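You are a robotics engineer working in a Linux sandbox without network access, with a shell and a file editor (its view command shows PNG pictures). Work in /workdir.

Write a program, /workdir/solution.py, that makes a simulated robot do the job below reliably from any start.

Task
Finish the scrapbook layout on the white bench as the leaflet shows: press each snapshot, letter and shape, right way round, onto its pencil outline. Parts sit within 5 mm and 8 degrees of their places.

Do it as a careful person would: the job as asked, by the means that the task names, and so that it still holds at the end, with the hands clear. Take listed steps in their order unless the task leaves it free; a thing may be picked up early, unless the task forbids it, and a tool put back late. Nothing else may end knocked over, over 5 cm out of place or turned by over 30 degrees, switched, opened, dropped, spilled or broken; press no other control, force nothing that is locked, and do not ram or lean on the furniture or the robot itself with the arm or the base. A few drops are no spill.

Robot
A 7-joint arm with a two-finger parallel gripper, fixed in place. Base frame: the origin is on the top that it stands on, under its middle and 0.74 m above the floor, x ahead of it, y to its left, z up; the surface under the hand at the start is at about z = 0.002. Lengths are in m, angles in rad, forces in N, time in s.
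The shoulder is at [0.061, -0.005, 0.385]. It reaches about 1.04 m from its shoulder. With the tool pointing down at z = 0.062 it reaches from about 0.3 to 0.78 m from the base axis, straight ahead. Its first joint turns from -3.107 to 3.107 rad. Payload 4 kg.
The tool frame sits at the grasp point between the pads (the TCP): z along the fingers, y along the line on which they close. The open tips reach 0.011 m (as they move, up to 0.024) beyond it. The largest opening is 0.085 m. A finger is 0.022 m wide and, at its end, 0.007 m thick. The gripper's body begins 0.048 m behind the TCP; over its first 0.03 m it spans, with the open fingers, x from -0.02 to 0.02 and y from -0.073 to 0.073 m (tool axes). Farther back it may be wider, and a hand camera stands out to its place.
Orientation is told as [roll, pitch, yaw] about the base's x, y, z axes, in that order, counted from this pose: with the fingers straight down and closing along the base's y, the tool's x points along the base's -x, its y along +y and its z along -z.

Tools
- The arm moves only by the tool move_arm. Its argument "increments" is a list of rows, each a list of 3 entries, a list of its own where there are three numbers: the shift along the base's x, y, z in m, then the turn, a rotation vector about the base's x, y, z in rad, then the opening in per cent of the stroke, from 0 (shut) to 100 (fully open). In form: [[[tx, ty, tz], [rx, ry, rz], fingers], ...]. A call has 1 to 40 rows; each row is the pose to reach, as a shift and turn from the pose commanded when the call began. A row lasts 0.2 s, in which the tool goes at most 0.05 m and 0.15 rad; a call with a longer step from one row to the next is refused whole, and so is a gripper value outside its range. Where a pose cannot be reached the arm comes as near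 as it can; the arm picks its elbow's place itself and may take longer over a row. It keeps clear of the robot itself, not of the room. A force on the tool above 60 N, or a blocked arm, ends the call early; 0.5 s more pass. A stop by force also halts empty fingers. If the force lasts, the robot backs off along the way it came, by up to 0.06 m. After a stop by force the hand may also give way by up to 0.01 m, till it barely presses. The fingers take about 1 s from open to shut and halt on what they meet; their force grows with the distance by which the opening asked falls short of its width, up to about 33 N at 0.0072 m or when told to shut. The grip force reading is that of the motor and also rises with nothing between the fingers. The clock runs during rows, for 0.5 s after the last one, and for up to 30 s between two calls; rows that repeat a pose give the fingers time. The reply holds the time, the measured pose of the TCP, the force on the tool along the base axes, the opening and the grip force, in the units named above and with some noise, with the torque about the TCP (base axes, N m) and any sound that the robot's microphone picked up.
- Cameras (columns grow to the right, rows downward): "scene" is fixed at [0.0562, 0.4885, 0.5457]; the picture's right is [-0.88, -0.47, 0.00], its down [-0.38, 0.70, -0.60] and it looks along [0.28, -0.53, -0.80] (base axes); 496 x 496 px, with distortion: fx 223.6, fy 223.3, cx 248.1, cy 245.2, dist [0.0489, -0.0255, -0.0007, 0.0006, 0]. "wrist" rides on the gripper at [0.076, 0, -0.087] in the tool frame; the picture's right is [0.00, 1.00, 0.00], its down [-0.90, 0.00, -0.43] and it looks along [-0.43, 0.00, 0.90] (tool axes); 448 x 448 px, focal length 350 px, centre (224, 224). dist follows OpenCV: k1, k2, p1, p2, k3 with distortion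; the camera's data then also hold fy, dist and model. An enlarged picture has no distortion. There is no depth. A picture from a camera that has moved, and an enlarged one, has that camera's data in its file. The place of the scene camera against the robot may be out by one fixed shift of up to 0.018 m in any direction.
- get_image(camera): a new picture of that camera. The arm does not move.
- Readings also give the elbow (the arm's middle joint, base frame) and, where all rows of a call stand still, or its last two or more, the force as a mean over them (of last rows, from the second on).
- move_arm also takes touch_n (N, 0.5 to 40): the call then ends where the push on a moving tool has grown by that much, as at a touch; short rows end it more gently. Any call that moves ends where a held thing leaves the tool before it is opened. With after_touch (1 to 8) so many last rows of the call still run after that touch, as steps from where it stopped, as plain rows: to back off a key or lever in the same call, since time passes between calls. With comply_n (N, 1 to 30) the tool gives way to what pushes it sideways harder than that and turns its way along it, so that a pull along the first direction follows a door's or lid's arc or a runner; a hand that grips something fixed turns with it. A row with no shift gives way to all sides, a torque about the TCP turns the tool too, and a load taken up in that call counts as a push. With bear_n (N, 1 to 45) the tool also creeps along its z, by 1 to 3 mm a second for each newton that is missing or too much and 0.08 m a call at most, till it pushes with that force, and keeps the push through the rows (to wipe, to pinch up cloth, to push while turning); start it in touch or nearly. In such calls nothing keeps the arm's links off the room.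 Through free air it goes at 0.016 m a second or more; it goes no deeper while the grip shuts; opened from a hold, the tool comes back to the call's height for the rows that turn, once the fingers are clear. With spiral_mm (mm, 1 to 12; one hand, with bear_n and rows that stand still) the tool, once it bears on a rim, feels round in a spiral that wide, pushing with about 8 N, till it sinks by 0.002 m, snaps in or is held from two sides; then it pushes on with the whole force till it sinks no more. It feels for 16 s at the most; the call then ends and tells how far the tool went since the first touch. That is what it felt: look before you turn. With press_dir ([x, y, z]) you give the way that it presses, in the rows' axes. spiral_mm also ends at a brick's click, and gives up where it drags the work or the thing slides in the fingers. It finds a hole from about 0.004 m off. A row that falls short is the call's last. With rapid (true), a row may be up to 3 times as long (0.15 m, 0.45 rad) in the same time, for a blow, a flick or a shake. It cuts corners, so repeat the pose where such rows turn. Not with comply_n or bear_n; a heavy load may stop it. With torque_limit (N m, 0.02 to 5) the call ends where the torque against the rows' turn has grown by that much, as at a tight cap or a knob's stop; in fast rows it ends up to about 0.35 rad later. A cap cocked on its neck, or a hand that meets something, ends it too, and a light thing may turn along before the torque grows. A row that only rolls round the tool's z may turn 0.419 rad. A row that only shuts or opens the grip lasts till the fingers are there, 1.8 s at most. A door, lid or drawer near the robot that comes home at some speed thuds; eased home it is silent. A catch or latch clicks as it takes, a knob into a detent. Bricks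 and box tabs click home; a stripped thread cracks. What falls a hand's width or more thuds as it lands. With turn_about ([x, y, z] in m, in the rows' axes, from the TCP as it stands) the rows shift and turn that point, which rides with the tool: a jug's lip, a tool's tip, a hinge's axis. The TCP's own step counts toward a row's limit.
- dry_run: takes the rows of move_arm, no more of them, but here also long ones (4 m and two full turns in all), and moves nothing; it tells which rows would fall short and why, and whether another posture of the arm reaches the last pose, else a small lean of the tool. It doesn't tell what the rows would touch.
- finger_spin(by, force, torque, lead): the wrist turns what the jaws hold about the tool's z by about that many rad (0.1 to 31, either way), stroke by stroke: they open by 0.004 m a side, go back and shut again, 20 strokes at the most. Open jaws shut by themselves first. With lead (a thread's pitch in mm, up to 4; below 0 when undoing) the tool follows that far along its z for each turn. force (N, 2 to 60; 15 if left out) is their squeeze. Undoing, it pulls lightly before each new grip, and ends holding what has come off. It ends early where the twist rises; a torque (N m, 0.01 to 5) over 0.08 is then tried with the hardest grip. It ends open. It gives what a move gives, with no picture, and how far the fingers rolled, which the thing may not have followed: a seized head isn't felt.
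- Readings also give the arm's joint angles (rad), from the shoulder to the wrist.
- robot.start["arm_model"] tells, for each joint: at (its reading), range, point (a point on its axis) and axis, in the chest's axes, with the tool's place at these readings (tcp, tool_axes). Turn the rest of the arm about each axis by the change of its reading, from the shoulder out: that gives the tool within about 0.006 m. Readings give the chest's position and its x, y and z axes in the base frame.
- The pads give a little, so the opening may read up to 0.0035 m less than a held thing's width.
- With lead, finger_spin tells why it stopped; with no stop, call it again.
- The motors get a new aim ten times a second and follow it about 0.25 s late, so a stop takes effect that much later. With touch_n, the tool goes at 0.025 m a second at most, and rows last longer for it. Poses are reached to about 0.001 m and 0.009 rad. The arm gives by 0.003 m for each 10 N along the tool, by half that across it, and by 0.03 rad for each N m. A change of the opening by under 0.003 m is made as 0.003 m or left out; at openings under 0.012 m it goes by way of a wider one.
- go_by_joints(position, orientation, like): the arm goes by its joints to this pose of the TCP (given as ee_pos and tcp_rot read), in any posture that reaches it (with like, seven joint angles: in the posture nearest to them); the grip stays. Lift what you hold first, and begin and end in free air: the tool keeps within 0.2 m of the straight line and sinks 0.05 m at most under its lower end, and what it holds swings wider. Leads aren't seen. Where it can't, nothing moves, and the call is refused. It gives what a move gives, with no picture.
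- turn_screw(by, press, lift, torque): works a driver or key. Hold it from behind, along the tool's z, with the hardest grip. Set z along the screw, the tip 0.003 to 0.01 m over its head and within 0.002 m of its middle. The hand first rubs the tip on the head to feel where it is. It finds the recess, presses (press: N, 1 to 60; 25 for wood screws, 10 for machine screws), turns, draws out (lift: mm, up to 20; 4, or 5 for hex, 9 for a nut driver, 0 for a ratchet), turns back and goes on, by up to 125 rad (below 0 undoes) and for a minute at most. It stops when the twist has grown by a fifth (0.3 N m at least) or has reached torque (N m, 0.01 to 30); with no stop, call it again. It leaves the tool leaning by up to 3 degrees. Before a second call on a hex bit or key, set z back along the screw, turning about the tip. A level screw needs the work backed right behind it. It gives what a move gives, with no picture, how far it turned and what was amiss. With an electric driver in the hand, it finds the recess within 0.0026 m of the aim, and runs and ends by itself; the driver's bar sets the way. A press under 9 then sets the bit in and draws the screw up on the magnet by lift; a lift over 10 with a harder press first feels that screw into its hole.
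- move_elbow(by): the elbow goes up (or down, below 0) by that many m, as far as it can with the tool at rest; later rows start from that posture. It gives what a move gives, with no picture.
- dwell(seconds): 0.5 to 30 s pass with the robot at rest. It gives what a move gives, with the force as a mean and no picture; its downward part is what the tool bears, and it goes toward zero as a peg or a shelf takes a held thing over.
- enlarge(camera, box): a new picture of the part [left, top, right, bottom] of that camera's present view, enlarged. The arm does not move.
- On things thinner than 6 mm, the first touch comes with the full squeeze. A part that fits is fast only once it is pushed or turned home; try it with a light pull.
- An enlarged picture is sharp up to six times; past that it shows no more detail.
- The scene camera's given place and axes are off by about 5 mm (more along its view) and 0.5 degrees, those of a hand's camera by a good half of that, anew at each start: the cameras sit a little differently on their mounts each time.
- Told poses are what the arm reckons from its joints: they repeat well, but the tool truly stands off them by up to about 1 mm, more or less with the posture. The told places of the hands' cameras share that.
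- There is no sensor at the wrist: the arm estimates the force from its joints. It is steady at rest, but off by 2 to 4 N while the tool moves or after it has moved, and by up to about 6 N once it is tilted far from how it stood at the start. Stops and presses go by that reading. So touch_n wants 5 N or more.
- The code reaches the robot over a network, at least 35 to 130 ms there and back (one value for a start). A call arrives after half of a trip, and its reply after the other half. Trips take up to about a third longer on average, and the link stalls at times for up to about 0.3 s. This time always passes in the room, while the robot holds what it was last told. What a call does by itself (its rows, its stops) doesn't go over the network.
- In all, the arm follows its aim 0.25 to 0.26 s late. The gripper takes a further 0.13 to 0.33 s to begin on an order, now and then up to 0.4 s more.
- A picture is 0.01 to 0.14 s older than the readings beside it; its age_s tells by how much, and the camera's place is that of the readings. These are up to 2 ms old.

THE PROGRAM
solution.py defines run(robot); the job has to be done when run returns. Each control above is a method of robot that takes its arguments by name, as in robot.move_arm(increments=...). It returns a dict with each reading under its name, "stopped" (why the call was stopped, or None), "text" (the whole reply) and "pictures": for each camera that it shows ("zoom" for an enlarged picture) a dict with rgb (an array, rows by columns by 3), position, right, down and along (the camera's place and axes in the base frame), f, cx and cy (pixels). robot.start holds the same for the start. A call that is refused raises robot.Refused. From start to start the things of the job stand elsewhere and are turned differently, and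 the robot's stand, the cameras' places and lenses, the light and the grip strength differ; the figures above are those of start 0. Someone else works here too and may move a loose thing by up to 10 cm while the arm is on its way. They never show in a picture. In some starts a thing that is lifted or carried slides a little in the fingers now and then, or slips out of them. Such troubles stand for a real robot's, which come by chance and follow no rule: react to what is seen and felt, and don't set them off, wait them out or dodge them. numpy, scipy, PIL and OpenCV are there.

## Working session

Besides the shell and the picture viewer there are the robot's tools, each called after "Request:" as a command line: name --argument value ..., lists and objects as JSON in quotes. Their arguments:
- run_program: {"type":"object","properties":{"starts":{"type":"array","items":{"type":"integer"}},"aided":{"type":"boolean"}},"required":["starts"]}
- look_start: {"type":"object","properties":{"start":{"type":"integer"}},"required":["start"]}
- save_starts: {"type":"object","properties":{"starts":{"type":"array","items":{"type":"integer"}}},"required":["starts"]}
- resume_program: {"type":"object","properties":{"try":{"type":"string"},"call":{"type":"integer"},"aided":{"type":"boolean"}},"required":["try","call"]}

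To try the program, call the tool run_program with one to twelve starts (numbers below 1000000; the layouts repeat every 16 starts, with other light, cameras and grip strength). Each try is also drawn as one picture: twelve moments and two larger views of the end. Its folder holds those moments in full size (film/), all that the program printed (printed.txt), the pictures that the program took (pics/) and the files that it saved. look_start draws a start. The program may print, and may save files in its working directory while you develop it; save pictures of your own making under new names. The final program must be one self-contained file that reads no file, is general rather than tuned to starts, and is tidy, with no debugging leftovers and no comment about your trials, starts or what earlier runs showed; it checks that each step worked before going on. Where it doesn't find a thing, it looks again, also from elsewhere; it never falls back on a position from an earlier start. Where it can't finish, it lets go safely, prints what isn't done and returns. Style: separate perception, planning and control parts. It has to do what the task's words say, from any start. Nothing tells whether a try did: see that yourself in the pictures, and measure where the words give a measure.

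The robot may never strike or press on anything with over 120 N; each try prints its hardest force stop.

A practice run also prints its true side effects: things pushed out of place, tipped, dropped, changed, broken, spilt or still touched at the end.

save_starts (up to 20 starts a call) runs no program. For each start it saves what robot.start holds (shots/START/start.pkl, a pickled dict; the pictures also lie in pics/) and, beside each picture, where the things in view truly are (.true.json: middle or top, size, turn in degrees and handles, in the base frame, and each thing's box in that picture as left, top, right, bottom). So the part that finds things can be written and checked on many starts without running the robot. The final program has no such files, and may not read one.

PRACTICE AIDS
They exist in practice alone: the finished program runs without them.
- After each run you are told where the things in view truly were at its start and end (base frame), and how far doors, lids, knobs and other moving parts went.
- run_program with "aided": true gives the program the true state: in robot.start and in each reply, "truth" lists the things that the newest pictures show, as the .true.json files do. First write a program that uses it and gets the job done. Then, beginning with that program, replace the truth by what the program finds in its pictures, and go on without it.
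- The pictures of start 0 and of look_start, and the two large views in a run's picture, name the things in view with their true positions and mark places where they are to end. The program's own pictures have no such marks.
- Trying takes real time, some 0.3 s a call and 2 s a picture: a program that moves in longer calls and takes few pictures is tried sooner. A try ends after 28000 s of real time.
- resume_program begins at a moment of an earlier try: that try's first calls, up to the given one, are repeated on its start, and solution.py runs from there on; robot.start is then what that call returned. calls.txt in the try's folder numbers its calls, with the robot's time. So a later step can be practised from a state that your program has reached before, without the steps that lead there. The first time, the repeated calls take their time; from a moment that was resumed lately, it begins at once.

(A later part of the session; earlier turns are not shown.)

View /workdir/runs/002_start3/pics/000_scene.png

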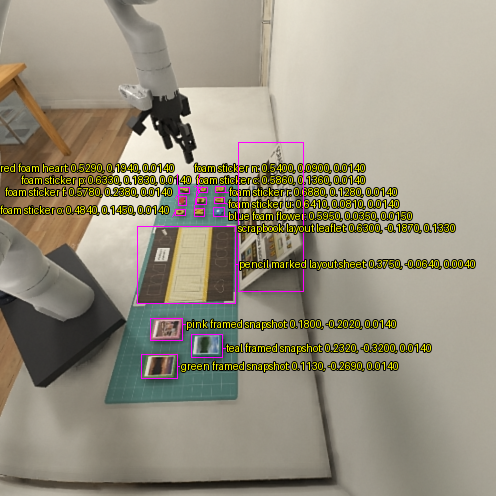

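```bash
cd /workdir && mkdir -p dev && cat > dev/base.py <<'EOF'
import numpy as np, cv2, pickle
from scipy.spatial.transform import Rotation as Rot
R0=np.diag([-1.,1.,-1.])
def rpy2R(r): return Rot.from_euler('xyz',r).as_matrix()@R0
def R2rpy(R): return Rot.from_matrix(R@R0).as_euler('xyz')
class A:
    def __init__(s,robot):
        s.r=robot; s.last=robot.start; s.grip=100; s.pics={}
    @property
    def p(s): return np.array(s.last['ee_pos'])
    @property
    def R(s): return rpy2R(s.last['tcp_rot'])
    def rows(s,p,R,grip=None,step=0.04,rstep=0.12):
        g=s.grip if grip is None else grip
        d=np.array(p)-s.p; w=Rot.from_matrix(R@s.R.T).as_rotvec()
        n=int(max(1,np.ceil(np.linalg.norm(d)/step),np.ceil(np.linalg.norm(w)/rstep)))
        return [[(d*k/n).tolist(),(w*k/n).tolist(),g] for k in range(1,n+1)]
    def go(s,p,R=None,grip=None,step=0.04,hold=1,**kw):
        R=s.R if R is None else R
        rows=s.rows(p,R,grip,step); rows+= [rows[-1]]*hold
        s.grip=rows[-1][2]
        s.last=s.r.move_arm(increments=rows,**kw)
        l=s.last
        print('go',np.round(p,4),'->',l['ee_pos'],l['tcp_rot'],'F',l['ft_force'],'w',l['gripper_width'],l['grasp_force'],'stop',l['stopped'],'t',l['t'])
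        return s.last
    def pic(s,name,cam='wrist',box=None):
        r=s.r.get_image(camera=cam) if box is None else s.r.enlarge(camera=cam,box=box)
        p=r['pictures'][cam if box is None else 'zoom']
        p=dict(p); p['ee_pos']=s.last['ee_pos']; p['tcp_rot']=s.last['tcp_rot']
        s.pics[name]=p
        return r
    def save(s): pickle.dump(s.pics,open('pics.pkl','wb'))
EOF
cat > dev/e1.py <<'EOF'
def run(robot):
    a=A(robot)
    r=a.go([0.36,0.114,0.30],rpy2R([0,-0.6,0]))
    print(r['text']); print(r.keys())
    print(a.pic('leaf')['text'])
    k=0
    for y in (40,150,260):
        for x in (20,150,280):
            r=a.pic(f'leaf{k}',box=[x,y,x+150,y+150]); k+=1
    print(r['text'], {k:(v if k!='rgb' else v.shape) for k,v in r['pictures']['zoom'].items()})
    a.go([0.36,0.12,0.30],rpy2R([0,0.3,0]))
    a.pic('sheet')
    a.pic('sheetz',box=[60,20,388,348])
    a.go([0.36,0.41,0.22],rpy2R([0,0.2,0]))
    a.pic('letters')
    a.pic('lettersz',box=[74,20,374,320])
    a.go([0.33,0.41,0.08],rpy2R([0,-0.6,0]))
    a.pic('side')
    a.pic('sidez',box=[124,50,324,250])
    a.go([0.36,0.41,0.22],rpy2R([0,0.2,0]))
    a.go([0.36,-0.16,0.22],rpy2R([0,0.2,0]))
    a.pic('snaps')
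    a.pic('snapsz',box=[74,20,374,320])
    a.pic('scene',cam='scene')
    a.go([0.36,0.0,0.15],rpy2R([0,0,0]))
    for p,r in [([0.205,0.0,0.02],[0,0,0]),([0.205,0.0,0.02],[0,0.35,0]),([0.205,0.0,0.02],[0,0.5,0]),([0.205,0.0,0.02],[0,0.6,1.57]),([0.205,0.0,0.02],[0,0.6,-1.57]),([0.205,0.0,0.02],[0,-0.6,1.57]),([0.205,0.0,0.02],[0,-0.6,-1.57])]:
        rows=a.rows(p,rpy2R(r))
        print(p,r,robot.dry_run(increments=rows)['text'])
    a.save()
EOF
cat dev/base.py dev/e1.py > solution.py
```

```text
(no output)
```

Request:
run_program --starts '[0]'

```text
start 0: the program ran to its end; ended at 22 s after 33 calls; force stops 0; side effects: none; picture: runs/003_start0/film.png
truly, at the start (base frame, m): foam sticker c middle [0.318, 0.411, 0.014], turned -90.0 degrees; foam sticker r middle [0.396, 0.477, 0.014], turned -90.0 degrees; foam sticker o middle [0.24, 0.345, 0.014], turned -90.0 degrees; foam sticker p middle [0.318, 0.477, 0.014], turned -90.0 degrees; foam sticker f middle [0.24, 0.477, 0.014], turned -90.0 degrees; foam sticker u middle [0.396, 0.411, 0.014], turned -90.0 degrees; foam sticker n middle [0.318, 0.345, 0.014], turned -90.0 degrees; teal framed snapshot middle [0.39, -0.162, 0.014], turned -90.0 degrees; pink framed snapshot middle [0.27, -0.115, 0.014], turned -90.0 degrees; green framed snapshot middle [0.27, -0.21, 0.014], turned -90.0 degrees; red foam heart middle [0.237, 0.411, 0.014], turned -90.0 degrees; blue foam flower middle [0.396, 0.345, 0.015], turned -90.0 degrees; scrapbook layout leaflet middle [0.586, 0.114, 0.133], turned -89.0 degrees; pencil marked layout sheet middle [0.31, 0.12, 0.004], turned -90.0 degrees
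truly, at the end (base frame, m): foam sticker c middle [0.318, 0.411, 0.014], turned -90.0 degrees; foam sticker r middle [0.396, 0.477, 0.014], turned -90.0 degrees; foam sticker o middle [0.24, 0.345, 0.014], turned -90.0 degrees; foam sticker p middle [0.318, 0.477, 0.014], turned -90.0 degrees; foam sticker f middle [0.24, 0.477, 0.014], turned -90.0 degrees; foam sticker u middle [0.396, 0.411, 0.014], turned -90.0 degrees; foam sticker n middle [0.318, 0.345, 0.014], turned -90.0 degrees; teal framed snapshot middle [0.39, -0.162, 0.014], turned -90.0 degrees; pink framed snapshot middle [0.27, -0.115, 0.014], turned -90.0 degrees; green framed snapshot middle [0.27, -0.21, 0.014], turned -90.0 degrees; red foam heart middle [0.237, 0.411, 0.014], turned -90.0 degrees; blue foam flower middle [0.396, 0.345, 0.015], turned -90.0 degrees; pencil marked layout sheet middle [0.31, 0.12, 0.004], turned -90.0 degrees; scrapbook layout leaflet middle [0.586, 0.114, 0.133], turned -89.0 degrees
-0.01, 0.27, -0.07]
gripper_width: 0.0853
grasp_force: 0.0
joint angles: [0.326, -0.049, -0.375, 2.527, 1.114, 0.396, 1.443]
elbow: [0.0399, -0.0129, 0.805]
joints allow a turn about the tool's z of: [4.538, -1.571]
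chest position: [0.0, -0.0, 0.3847]
chest axes: [[1.0, 0.0, 0.0], [0.0, 1.0, 0.0], [0.0, 0.0, 1.0]]
dict_keys(['stopped', 'text', 't', 'ee_pos', 'tcp_rot', 'ft_force', 'torque', 'gripper_width', 'grasp_force', 'joint angles', 'elbow', "joints allow a turn about the tool's z of", 'chest position', 'chest axes', 'pictures'])
taken
2.99 times; it has an f, cx and cy of its own {'position': array([0.2478, 0.1123, 0.3289]), 'right': array([ 1.e-04,  1.e+00, -1.e-04]), 'down': array([0.5056, 0.    , 0.8628]), 'along': array([ 0.8628, -0.    , -0.5056]), 'f': 1045.5, 'cx': -167.3, 'cy': -107.5, 'age_s': 0.056, 'rgb': (448, 448, 3)}
go [0.36 0.12 0.3 ] -> [0.3605, 0.1207, 0.3001] [0.0, 0.295, 0.005] F [1.2, 1.4, -0.7] w 0.0853 0.1 stop None t 6.8
go [0.36 0.41 0.22] -> [0.3598, 0.4098, 0.2191] [-0.005, 0.202, 0.0] F [1.5, -0.9, 0.8] w 0.0853 0.0 stop None t 9.7
go [0.33 0.41 0.08] -> [0.3304, 0.4102, 0.081] [0.007, -0.599, -0.004] F [1.8, 0.5, -1.2] w 0.0853 0.2 stop None t 12.3
go [0.36 0.41 0.22] -> [0.3599, 0.4097, 0.2194] [-0.002, 0.199, 0.002] F [1.6, 1.2, 1.0] w 0.0853 0.0 stop None t 14.9
go [ 0.36 -0.16  0.22] -> [0.3598, -0.16, 0.2205] [0.0, 0.199, -0.004] F [1.3, -0.2, -0.2] w 0.0853 0.0 stop None t 18.7
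go [0.36 0.   0.15] -> [0.3597, 0.0004, 0.1501] [-0.002, 0.003, 0.0] F [1.0, -0.4, -0.3] w 0.0853 0.1 stop None t 21.0
[0.205, 0.0, 0.02] [0, 0, 0] would fall short: row 3, 4, 5, 6 (row 3: joint 4 at its end (1 is at the shoulder); short by 0.02 m and 0.0 rad; no clear posture reaches the last pose from here; it does with the tool turned by [0.0, 0.262, 0.0] rad about the base axes)
[0.205, 0.0, 0.02] [0, 0.35, 0] every row is in reach
[0.205, 0.0, 0.02] [0, 0.5, 0] every row is in reach
[0.205, 0.0, 0.02] [0, 0.6, 1.57] every row is in reach
[0.205, 0.0, 0.02] [0, 0.6, -1.57] every row is in reach
[0.205, 0.0, 0.02] [0, -0.6, 1.57] would fall short: row 5, 6, 7, 8, 9, 10, 11, 12, 13, 14 (row 5: joint 4 at its end (1 is at the shoulder); short by 0.015 m and 0.122 rad; another posture of the arm reaches the last pose)
[0.205, 0.0, 0.02] [0, -0.6, -1.57] would fall short: row 4, 5, 6, 7, 8, 9, 10, 11, 12, 13, 14 (row 4: joint 4 at its end (1 is at the shoulder); short by 0.006 m and 0.052 rad; another posture of the arm reaches the last pose)
```

```bash
cd /workdir && ls -R runs/003_start0 | head -80; cat runs/003_start0/calls.txt | cut -c1-150 | head -40; head -20 runs/003_start0/printed.txt
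```

```text
runs/003_start0:
calls.txt
film
film.png
pics
pics.pkl
printed.txt
solution.py

runs/003_start0/film:
00_0s.png
01_0s.png
02_7s.png
03_7s.png
04_12s.png
05_12s.png
06_19s.png
07_19s.png
08_19s.png
09_19s.png
10_22s.png
11_22s.png

runs/003_start0/pics:
000_scene.json
000_scene.png
000_wrist.json
000_wrist.png
002_wrist.json
002_wrist.png
003_zoom.json
003_zoom.png
004_zoom.json
004_zoom.png
005_zoom.json
005_zoom.png
006_zoom.json
006_zoom.png
007_zoom.json
007_zoom.png
008_zoom.json
008_zoom.png
009_zoom.json
009_zoom.png
010_zoom.json
010_zoom.png
011_zoom.json
011_zoom.png
014_wrist.json
014_wrist.png
015_zoom.json
015_zoom.png
017_wrist.json
017_wrist.png
018_zoom.json
018_zoom.png
021_wrist.json
021_wrist.png
022_zoom.json
022_zoom.png
026_wrist.json
026_wrist.png
027_zoom.json
027_zoom.png
028_scene.json
028_scene.png
1 2.2 s move_arm
2 2.3 s get_image
3 2.5 s enlarge
4 2.7 s enlarge
5 2.8 s enlarge
6 3.0 s enlarge
7 3.1 s enlarge
8 3.3 s enlarge
9 3.4 s enlarge
10 3.6 s enlarge
11 3.7 s enlarge
12 6.8 s move_arm
13 6.9 s get_image
14 7.1 s enlarge
15 9.7 s move_arm
16 9.9 s get_image
17 10.0 s enlarge
18 12.3 s move_arm
19 12.4 s get_image
20 12.6 s enlarge
21 14.9 s move_arm
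22 18.7 s move_arm
23 18.8 s get_image
24 19.0 s enlarge
25 19.1 s get_image
26 21.0 s move_arm
27 21.1 s dry_run
28 21.3 s dry_run
29 21.4 s dry_run
30 21.6 s dry_run
31 21.7 s dry_run
32 21.8 s dry_run
33 22.0 s dry_run
go [0.36  0.114 0.3  ] -> [0.3601, 0.1132, 0.3002] [0.004, -0.597, -0.002] F [2.4, 0.2, 0.2] w 0.0853 0.0 stop None t 2.2
t: 2.2
ee_pos: [0.3601, 0.1132, 0.3002]
tcp_rot: [0.004, -0.597, -0.002]
ft_force: [2.4, 0.2, 0.2]
torque: [-0.01, 0.27, -0.07]
gripper_width: 0.0853
grasp_force: 0.0
joint angles: [0.326, -0.049, -0.375, 2.527, 1.114, 0.396, 1.443]
elbow: [0.0399, -0.0129, 0.805]
joints allow a turn about the tool's z of: [4.538, -1.571]
chest position: [0.0, -0.0, 0.3847]
chest axes: [[1.0, 0.0, 0.0], [0.0, 1.0, 0.0], [0.0, 0.0, 1.0]]
dict_keys(['stopped', 'text', 't', 'ee_pos', 'tcp_rot', 'ft_force', 'torque', 'gripper_width', 'grasp_force', 'joint angles', 'elbow', "joints allow a turn about the tool's z of", 'chest position', 'chest axes', 'pictures'])
taken
2.99 times; it has an f, cx and cy of its own {'position': array([0.2478, 0.1123, 0.3289]), 'right': array([ 1.e-04,  1.e+00, -1.e-04]), 'down': array([0.5056, 0.    , 0.8628]), 'along': array([ 0.8628, -0.    , -0.5056]), 'f': 1045.5, 'cx': -167.3, 'cy': -107.5, 'age_s': 0.056, 'rgb': (448, 448, 3)}
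go [0.36 0.12 0.3 ] -> [0.3605, 0.1207, 0.3001] [0.0, 0.295, 0.005] F [1.2, 1.4, -0.7] w 0.0853 0.1 stop None t 6.8
go [0.36 0.41 0.22] -> [0.3598, 0.4098, 0.2191] [-0.005, 0.202, 0.0] F [1.5, -0.9, 0.8] w 0.0853 0.0 stop None t 9.7
go [0.33 0.41 0.08] -> [0.3304, 0.4102, 0.081] [0.007, -0.599, -0.004] F [1.8, 0.5, -1.2] w 0.0853 0.2 stop None t 12.3
go [0.36 0.41 0.22] -> [0.3599, 0.4097, 0.2194] [-0.002, 0.199, 0.002] F [1.6, 1.2, 1.0] w 0.0853 0.0 stop None t 14.9
```

```bash
cd /workdir && python3 -c "
import pickle,cv2,numpy as np
P=pickle.load(open('runs/003_start0/pics.pkl','rb'))
# rectify the leaflet mosaics into one upright picture
S=3.4
out=np.zeros((int(448*S),int(448*S),3),np.uint8)
b=P['leaf']
out=cv2.resize(b['rgb'],out.shape[:2])
for k in range(9):
    p=P[f'leaf{k}']
    s=S*b['f']/p['f']
    M=np.array([[s,0,S*b['cx']-s*p['cx']],[0,s,S*b['cy']-s*p['cy']]])
    w=cv2.warpAffine(p['rgb'],M,out.shape[:2]); m=cv2.warpAffine(np.ones((448,448),np.uint8)*255,M,out.shape[:2])==255
    out[m]=w[m]
cv2.imwrite('v/leaf.png',out[::-1,::-1,::-1][100:1400])
g=lambda n:P[n]['rgb'][::-1,::-1,::-1]
cv2.imwrite('v/a.png',np.vstack([np.hstack([g(n) for n in ['sheet','letters','side','snaps']]),np.hstack([g(n+'z') for n in ['sheet','letters','side','snaps']])]))
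"
```

```text
(no output)
```

View /workdir/v/leaf.png

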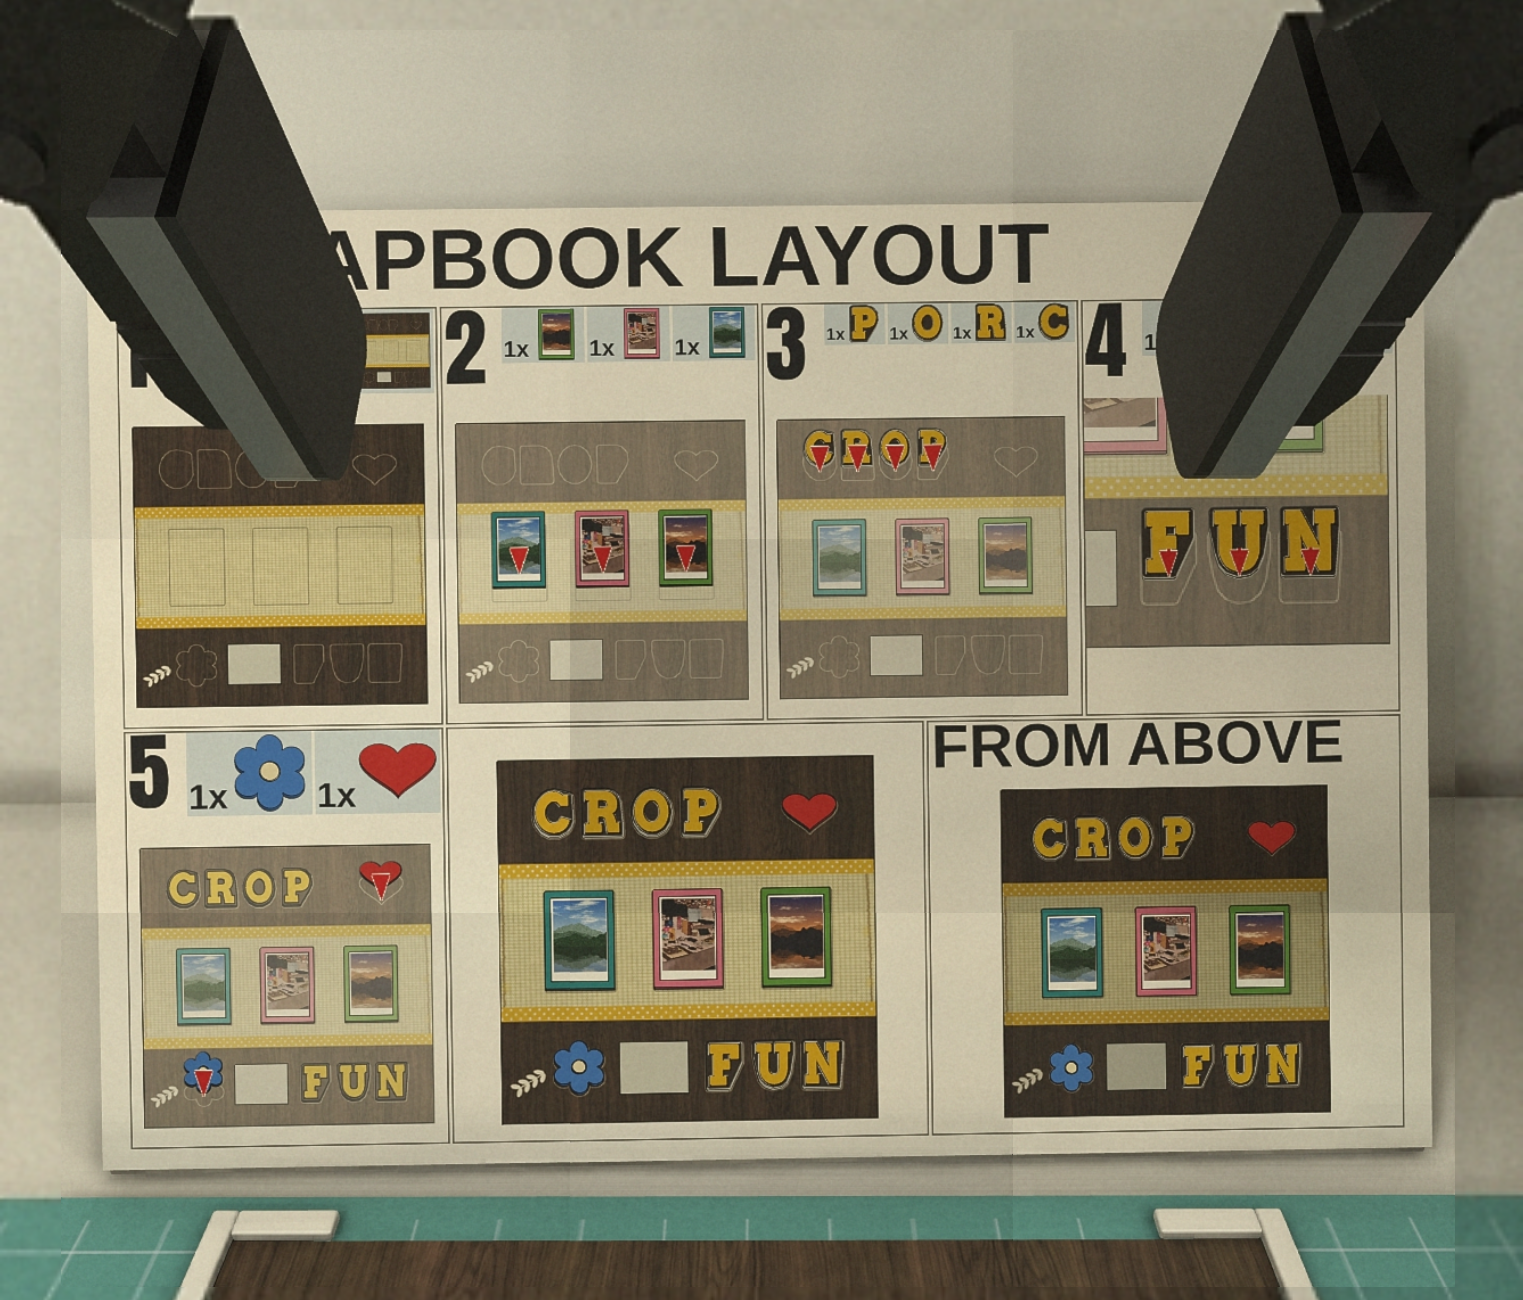

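View /workdir/v/a.png

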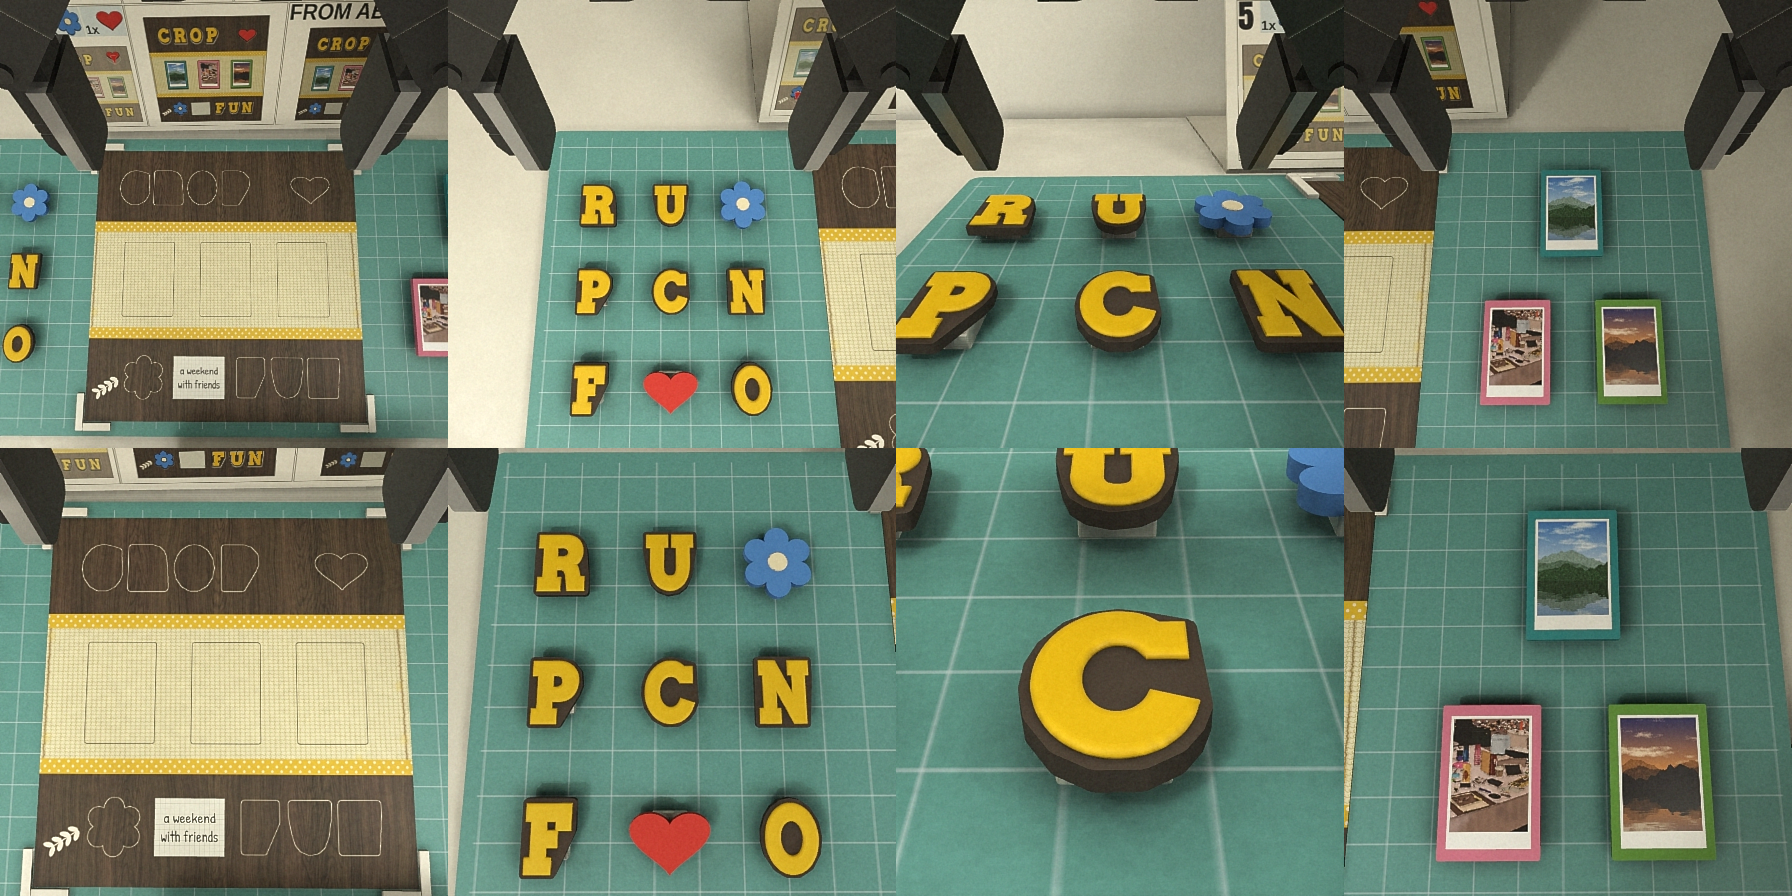

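```bash
cd /workdir && cat >> dev/base.py <<'EOF'
def YT(yaw,tilt): return Rot.from_euler('ZY',[yaw,tilt]).as_matrix()@R0
class B(A):
    def __init__(s,robot):
        super().__init__(robot); s.yaw=s.last['tcp_rot'][2]; s.tilt=0.
    def to(s,p,yaw=None,tilt=None,grip=None,step=0.04,hold=1,**kw):
        yaw=s.yaw if yaw is None else yaw; tilt=s.tilt if tilt is None else tilt
        g=s.grip if grip is None else grip
        d=np.array(p)-s.p
        n=int(max(1,np.ceil(np.linalg.norm(d)/step),np.ceil(np.hypot(yaw-s.yaw,tilt-s.tilt)/0.12)))
        if abs(yaw-s.yaw)>2.5:
            s.to(s.p+d/2,(yaw+s.yaw)/2,(tilt+s.tilt)/2,grip,step,0); return s.to(p,yaw,tilt,grip,step,hold,**kw)
        rows=[[(d*k/n).tolist(),Rot.from_matrix(YT(s.yaw+(yaw-s.yaw)*k/n,s.tilt+(tilt-s.tilt)*k/n)@s.R.T).as_rotvec().tolist(),g] for k in range(1,n+1)]
        rows+=[rows[-1]]*hold
        s.grip=g; s.yaw=yaw; s.tilt=tilt
        l=s.last=s.r.move_arm(increments=rows,**kw)
        extra=[x for x in l['text'].split('\n') if not x.startswith(('t:','ee_pos','tcp_rot','ft_force','torque','gripper_w','grasp_f','joint','elbow','chest'))]
        print('to',np.round(p,4),round(yaw,2),round(tilt,2),'->',l['ee_pos'],'rerr',round(Rot.from_matrix(YT(yaw,tilt)@s.R.T).magnitude(),3),'F',l['ft_force'],'w',l['gripper_width'],l['grasp_force'],'q',np.round(l['joint angles'],2).tolist(),'stop',l['stopped'],'t',l['t'],extra)
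        return l
    def look(s,pt,yaw,tilt,dist):
        R=YT(yaw,tilt); cam=np.array(pt)-dist*R@np.array([-0.431,0,0.902])
        return s.to(cam-R@np.array([0.076,0,-0.087]),yaw,tilt)
    def zoom(s,name,pt,half):
        R=s.R; c=s.p+R@np.array([0.076,0,-0.087]); d=R.T@(np.array(pt)-c)
        z=d@[-0.431,0,0.902]; u=224+350.1*d[1]/z; v=224+350.1*(d@[-0.902,0,-0.431])/z; h=max(38,350*half/z)
        u=np.clip(u,h,448-h); v=np.clip(v,h,448-h)
        return s.pic(name,box=[int(u-h),int(v-h),int(u-h)+int(2*h),int(v-h)+int(2*h)])
EOF
cat > dev/e2.py <<'EOF'
def run(robot):
    a=B(robot); pi=np.pi
    S=np.array([0.31,0.12,0.004])
    W=lambda u,v,z=0.004: np.array([0.31+v/1000,0.12-u/1000,z])
    a.to([0.36,0.2,0.28])
    for i,(yaw,tilt,dist) in enumerate([(-0.3,0.3,0.38),(-pi/2,0.1,0.36),(-pi,-0.1,0.36),(-1.5*pi,0.44,0.36)]):
        a.look(S,yaw,tilt,dist); a.pic(f'S{i}')
        a.pic(f'scene{i}',cam='scene',box=[50,0,290,240])
        for j,(u,v) in enumerate([(-80,105),(70,105),(-80,0),(70,0),(-80,-105),(70,-105)]):
            a.zoom(f'S{i}_{j}',W(u,v),0.085)
    P=dict(c=(-291,8),r=(-357,86),o=(-225,-70),p=(-357,8),f=(-357,-70),u=(-291,86),n=(-225,8),heart=(-291,-73),flower=(-225,86))
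    for i,(yaw,tilt,dist) in enumerate([(-1.5*pi,0.44,0.3),(-pi/2,0.44,0.3)]):
        a.look(W(-291,8,0.018),yaw,tilt,dist); a.pic(f'L{i}')
        for n,(u,v) in P.items(): a.zoom(f'L{i}_{n}',W(u,v,0.018),0.033)
    P=dict(teal=(282,80),pink=(235,-40),green=(330,-40))
    a.to([0.38,0.1,0.2],-pi,0)
    for i,(yaw,tilt,dist) in enumerate([(-pi,0.0,0.3),(-1.5*pi,0.0,0.3)]):
        a.look(W(282,10,0.018),yaw,tilt,dist); a.pic(f'P{i}')
        for n,(u,v) in P.items(): a.zoom(f'P{i}_{n}',W(u,v,0.018),0.055)
    a.to([0.32,0.14,0.1],-pi,0)
    for w in (100,70,50,0):
        a.to([0.32,0.14,0.04],grip=w,hold=5)
        a.to([0.32,0.14,0.0],touch_n=6,step=0.003)
        print(robot.dwell(seconds=0.6)['text'].split('\n')[1:4])
        a.pic(f'T{w}')
        a.to([0.32,0.14,0.04])
    a.pic(f'sceneT',cam='scene',box=[140,130,300,290])
    a.save()
EOF
cat dev/base.py dev/e2.py > solution.py
```

```text
(no output)
```

Request:
run_program --starts '[0]' --aided true

```text
start 0: the program ran to its end; ended at 72 s after 93 calls; force stops 0; side effects: none; picture: runs/004_start0/film.png
truly, at the start (base frame, m): foam sticker c middle [0.318, 0.411, 0.014], turned -90.0 degrees; foam sticker r middle [0.396, 0.477, 0.014], turned -90.0 degrees; foam sticker o middle [0.24, 0.345, 0.014], turned -90.0 degrees; foam sticker p middle [0.318, 0.477, 0.014], turned -90.0 degrees; foam sticker f middle [0.24, 0.477, 0.014], turned -90.0 degrees; foam sticker u middle [0.396, 0.411, 0.014], turned -90.0 degrees; foam sticker n middle [0.318, 0.345, 0.014], turned -90.0 degrees; teal framed snapshot middle [0.39, -0.162, 0.014], turned -90.0 degrees; pink framed snapshot middle [0.27, -0.115, 0.014], turned -90.0 degrees; green framed snapshot middle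 [0.27, -0.21, 0.014], turned -90.0 degrees; red foam heart middle [0.237, 0.411, 0.014], turned -90.0 degrees; blue foam flower middle [0.396, 0.345, 0.015], turned -90.0 degrees; scrapbook layout leaflet middle [0.586, 0.114, 0.133], turned -89.0 degrees; pencil marked layout sheet middle [0.31, 0.12, 0.004], turned -90.0 degrees
truly, at the end (base frame, m): foam sticker c middle [0.318, 0.411, 0.014], turned -90.0 degrees; foam sticker r middle [0.396, 0.477, 0.014], turned -90.0 degrees; foam sticker o middle [0.24, 0.345, 0.014], turned -90.0 degrees; foam sticker p middle [0.318, 0.477, 0.014], turned -90.0 degrees; foam sticker f middle [0.24, 0.477, 0.014], turned -90.0 degrees; foam sticker u middle [0.396, 0.411, 0.014], turned -90.0 degrees; foam sticker n middle [0.318, 0.345, 0.014], turned -90.0 degrees; teal framed snapshot middle [0.39, -0.162, 0.014], turned -90.0 degrees; pink framed snapshot middle [0.27, -0.115, 0.014], turned -90.0 degrees; green framed snapshot middle [0.27, -0.21, 0.014], turned -90.0 degrees; red foam heart middle [0.237, 0.411, 0.014], turned -90.0 degrees; blue foam flower middle [0.396, 0.345, 0.015], turned -90.0 degrees; pencil marked layout sheet middle [0.31, 0.12, 0.004], turned -90.0 degrees; scrapbook layout leaflet middle [0.586, 0.114, 0.133], turned -89.0 degrees
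.007 F [2.2, 0.1, 2.2] w 0.0591 0.4 q [0.55, 0.9, 0.07, 2.35, 0.45, -0.11, -0.96] stop stopped in row 8: the force on the tool changed by as much as was asked; the commanded pose now lies on the row's line, as far along as the tool got t 57.1 ["stopped in row 8: the force on the tool changed by as much as was asked; the commanded pose now lies on the row's line, as far along as the tool got"]
['ee_pos: [0.3199, 0.1409, 0.0235]', 'tcp_rot: [0.007, -0.001, 3.14]', 'ft_force: [2.2, 0.1, 2.0]']
to [0.32 0.14 0.04] -3.14 0 -> [0.3198, 0.1389, 0.0399] rerr 0.007 F [2.6, 0.3, 1.5] w 0.0591 0.0 q [0.52, 0.85, 0.05, 2.37, 0.46, -0.08, -0.95] stop None t 59.5 []
to [0.32 0.14 0.04] -3.14 0 -> [0.3203, 0.1404, 0.0397] rerr 0.007 F [2.0, -0.7, 0.6] w 0.0424 0.1 q [0.52, 0.85, 0.03, 2.35, 0.46, -0.06, -0.95] stop None t 61.3 ['mean force: [1.87, -0.59, 0.63]']
to [0.32 0.14 0.  ] -3.14 0 -> [0.3205, 0.1406, 0.0266] rerr 0.004 F [0.1, -0.1, 1.3] w 0.0424 0.1 q [0.54, 0.89, 0.06, 2.35, 0.44, -0.12, -0.94] stop stopped in row 7: the force on the tool changed by as much as was asked; the commanded pose now lies on the row's line, as far along as the tool got t 63.4 ["stopped in row 7: the force on the tool changed by as much as was asked; the commanded pose now lies on the row's line, as far along as the tool got"]
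['ee_pos: [0.3205, 0.1405, 0.0266]', 'tcp_rot: [-0.001, 0.004, 3.138]', 'ft_force: [0.2, -0.1, 1.1]']
to [0.32 0.14 0.04] -3.14 0 -> [0.3197, 0.1399, 0.0395] rerr 0.007 F [1.9, 0.1, 0.0] w 0.0424 0.0 q [0.52, 0.85, 0.05, 2.36, 0.45, -0.08, -0.94] stop None t 65.8 []
to [0.32 0.14 0.04] -3.14 0 -> [0.32, 0.1398, 0.0405] rerr 0.006 F [1.3, 0.7, 0.7] w 0.0 24.2 q [0.51, 0.84, 0.03, 2.35, 0.45, -0.06, -0.94] stop None t 67.6 ['mean force: [1.47, 0.52, 0.7]']
to [0.32 0.14 0.  ] -3.14 0 -> [0.3201, 0.1398, 0.0281] rerr 0.003 F [2.2, 0.9, 1.1] w 0.0 22.5 q [0.54, 0.89, 0.06, 2.36, 0.44, -0.12, -0.94] stop stopped in row 6: the force on the tool changed by as much as was asked; the commanded pose now lies on the row's line, as far along as the tool got t 69.5 ["stopped in row 6: the force on the tool changed by as much as was asked; the commanded pose now lies on the row's line, as far along as the tool got"]
['ee_pos: [0.3201, 0.1396, 0.0281]', 'tcp_rot: [-0.002, 0.002, 3.142]', 'ft_force: [2.3, 0.6, 0.9]']
to [0.32 0.14 0.04] -3.14 0 -> [0.3197, 0.1396, 0.0399] rerr 0.003 F [1.7, 0.1, 0.1] w 0.0 24.9 q [0.52, 0.85, 0.04, 2.36, 0.44, -0.08, -0.94] stop None t 71.9 []
```

```bash
cd /workdir && cut -c1-210 runs/004_start0/printed.txt | head -22; python3 -c "
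import pickle,cv2,numpy as np
P=pickle.load(open('runs/004_start0/pics.pkl','rb'))
g=lambda n:cv2.resize(P[n]['rgb'][:,:,::-1],(448,448))
cv2.imwrite('v/a.png',np.vstack([np.hstack([g(f'scene{i}') for i in range(4)]),np.hstack([g(f'S{i}') for i in range(4)]),np.hstack([g(n) for n in ['T100','T50','T0','sceneT']])]))
"
```

```text
to [0.36 0.2  0.28] 0.0 0.0 -> [0.3607, 0.1994, 0.2797] rerr 0.002 F [2.7, 1.5, 1.3] w 0.0853 0.0 q [0.21, 0.32, -0.48, 1.96, 0.19, 0.9, 2.36] stop None t 1.2 []
to [0.3021 0.1224 0.2743] -0.3 0.3 -> [0.3016, 0.1224, 0.2747] rerr 0.002 F [0.9, 1.0, 0.9] w 0.0853 0.1 q [-0.08, 0.32, -0.44, 2.05, -0.06, 1.04, 2.51] stop None t 2.8 []
to [0.31   0.175  0.2484] -1.57 0.1 -> [0.3102, 0.1753, 0.2478] rerr 0.005 F [1.5, 0.4, 0.4] w 0.0853 0.0 q [0.32, 0.22, -0.23, 2.23, -0.06, 0.64, 1.06] stop None t 7.1 []
to [0.4125 0.12   0.2326] -3.14 -0.1 -> [0.4126, 0.1202, 0.2328] rerr 0.002 F [0.9, 0.3, -0.3] w 0.0853 0.1 q [0.46, 0.45, 0.22, 1.92, -0.16, 0.88, -0.15] stop None t 11.9 []
to [0.31   0.1496 0.2528] -4.71 0.44 -> [0.3091, 0.1496, 0.2528] rerr 0.006 F [3.2, 1.0, -0.6] w 0.0853 0.1 q [1.44, 0.51, 0.82, 2.03, -0.01, 1.02, -2.2] stop None t 16.8 []
to [0.318  0.441  0.2068] -4.71 0.44 -> [0.3187, 0.4412, 0.207] rerr 0.004 F [1.8, 0.6, 0.3] w 0.0853 0.0 q [1.41, 1.02, 0.63, 1.07, -0.27, 1.54, -2.45] stop None t 20.4 []
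to [0.3184 0.4111 0.2069] -3.14 0.44 -> [0.3178, 0.4109, 0.2071] rerr 0.004 F [0.9, 0.3, -0.2] w 0.0853 0.0 q [1.57, 0.62, 0.44, 1.89, 0.32, 0.55, -1.48] stop None t 25.4 []
to [0.318  0.381  0.2068] -1.57 0.44 -> [0.3187, 0.381, 0.2066] rerr 0.003 F [1.1, -1.1, 1.7] w 0.0853 0.1 q [0.14, 0.69, -0.9, 2.09, 0.81, 0.31, 0.0] stop None t 29.0 []
to [0.38 0.1  0.2 ] -3.14 0 -> [0.3798, 0.1, 0.2] rerr 0.006 F [1.2, 1.1, 0.8] w 0.0853 0.0 q [-0.04, 0.44, -0.44, 2.15, 0.32, 0.62, -0.63] stop None t 34.4 []
to [ 0.3733 -0.162   0.2016] -3.14 0.0 -> [0.3735, -0.1627, 0.2014] rerr 0.005 F [1.5, 1.0, 0.8] w 0.0853 0.1 q [-0.82, 0.47, -0.44, 2.09, 0.32, 0.64, 0.16] stop None t 36.6 []
to [ 0.32   -0.2153  0.2016] -4.71 0.0 -> [0.32, -0.2147, 0.202] rerr 0.003 F [2.1, 2.7, 0.0] w 0.0853 0.0 q [-0.7, 0.4, -0.01, 2.15, 0.0, 0.59, -0.88] stop None t 40.9 []
to [0.32 0.14 0.1 ] -3.14 0 -> [0.32, 0.1407, 0.0994] rerr 0.007 F [1.6, 0.3, 0.9] w 0.0853 0.1 q [0.44, 0.65, -0.07, 2.36, 0.36, 0.15, -0.85] stop None t 45.2 []
to [0.32 0.14 0.04] -3.14 0 -> [0.3201, 0.1397, 0.0406] rerr 0.003 F [1.5, 1.2, 0.9] w 0.0853 0.0 q [0.51, 0.84, 0.03, 2.36, 0.36, -0.07, -0.85] stop None t 47.5 ['mean force: [1.71, 1.14, 0.53]']
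to [0.32 0.14 0.  ] -3.14 0 -> [0.3198, 0.1395, 0.0153] rerr 0.003 F [0.8, 1.5, 2.3] w 0.0853 0.4 q [0.55, 0.93, 0.08, 2.35, 0.46, -0.15, -0.96] stop stopped in row 11: the force on the tool changed by as much 
['ee_pos: [0.3198, 0.1394, 0.0154]', 'tcp_rot: [-0.002, -0.002, 3.14]', 'ft_force: [1.0, 1.5, 1.9]']
to [0.32 0.14 0.04] -3.14 0 -> [0.3202, 0.1396, 0.0401] rerr 0.004 F [1.7, 0.8, 1.4] w 0.0853 0.1 q [0.52, 0.85, 0.04, 2.36, 0.47, -0.08, -0.96] stop None t 52.9 []
to [0.32 0.14 0.04] -3.14 0 -> [0.3197, 0.1407, 0.0397] rerr 0.004 F [1.3, 0.9, 0.7] w 0.0591 0.3 q [0.52, 0.85, 0.04, 2.36, 0.47, -0.08, -0.96] stop None t 54.8 ['mean force: [1.38, 0.92, 0.77]']
to [0.32 0.14 0.  ] -3.14 0 -> [0.3199, 0.1409, 0.0235] rerr 0.007 F [2.2, 0.1, 2.2] w 0.0591 0.4 q [0.55, 0.9, 0.07, 2.35, 0.45, -0.11, -0.96] stop stopped in row 8: the force on the tool changed by as much as
['ee_pos: [0.3199, 0.1409, 0.0235]', 'tcp_rot: [0.007, -0.001, 3.14]', 'ft_force: [2.2, 0.1, 2.0]']
to [0.32 0.14 0.04] -3.14 0 -> [0.3198, 0.1389, 0.0399] rerr 0.007 F [2.6, 0.3, 1.5] w 0.0591 0.0 q [0.52, 0.85, 0.05, 2.37, 0.46, -0.08, -0.95] stop None t 59.5 []
to [0.32 0.14 0.04] -3.14 0 -> [0.3203, 0.1404, 0.0397] rerr 0.007 F [2.0, -0.7, 0.6] w 0.0424 0.1 q [0.52, 0.85, 0.03, 2.35, 0.46, -0.06, -0.95] stop None t 61.3 ['mean force: [1.87, -0.59, 0.63]']
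to [0.32 0.14 0.  ] -3.14 0 -> [0.3205, 0.1406, 0.0266] rerr 0.004 F [0.1, -0.1, 1.3] w 0.0424 0.1 q [0.54, 0.89, 0.06, 2.35, 0.44, -0.12, -0.94] stop stopped in row 7: the force on the tool changed by as much 
```

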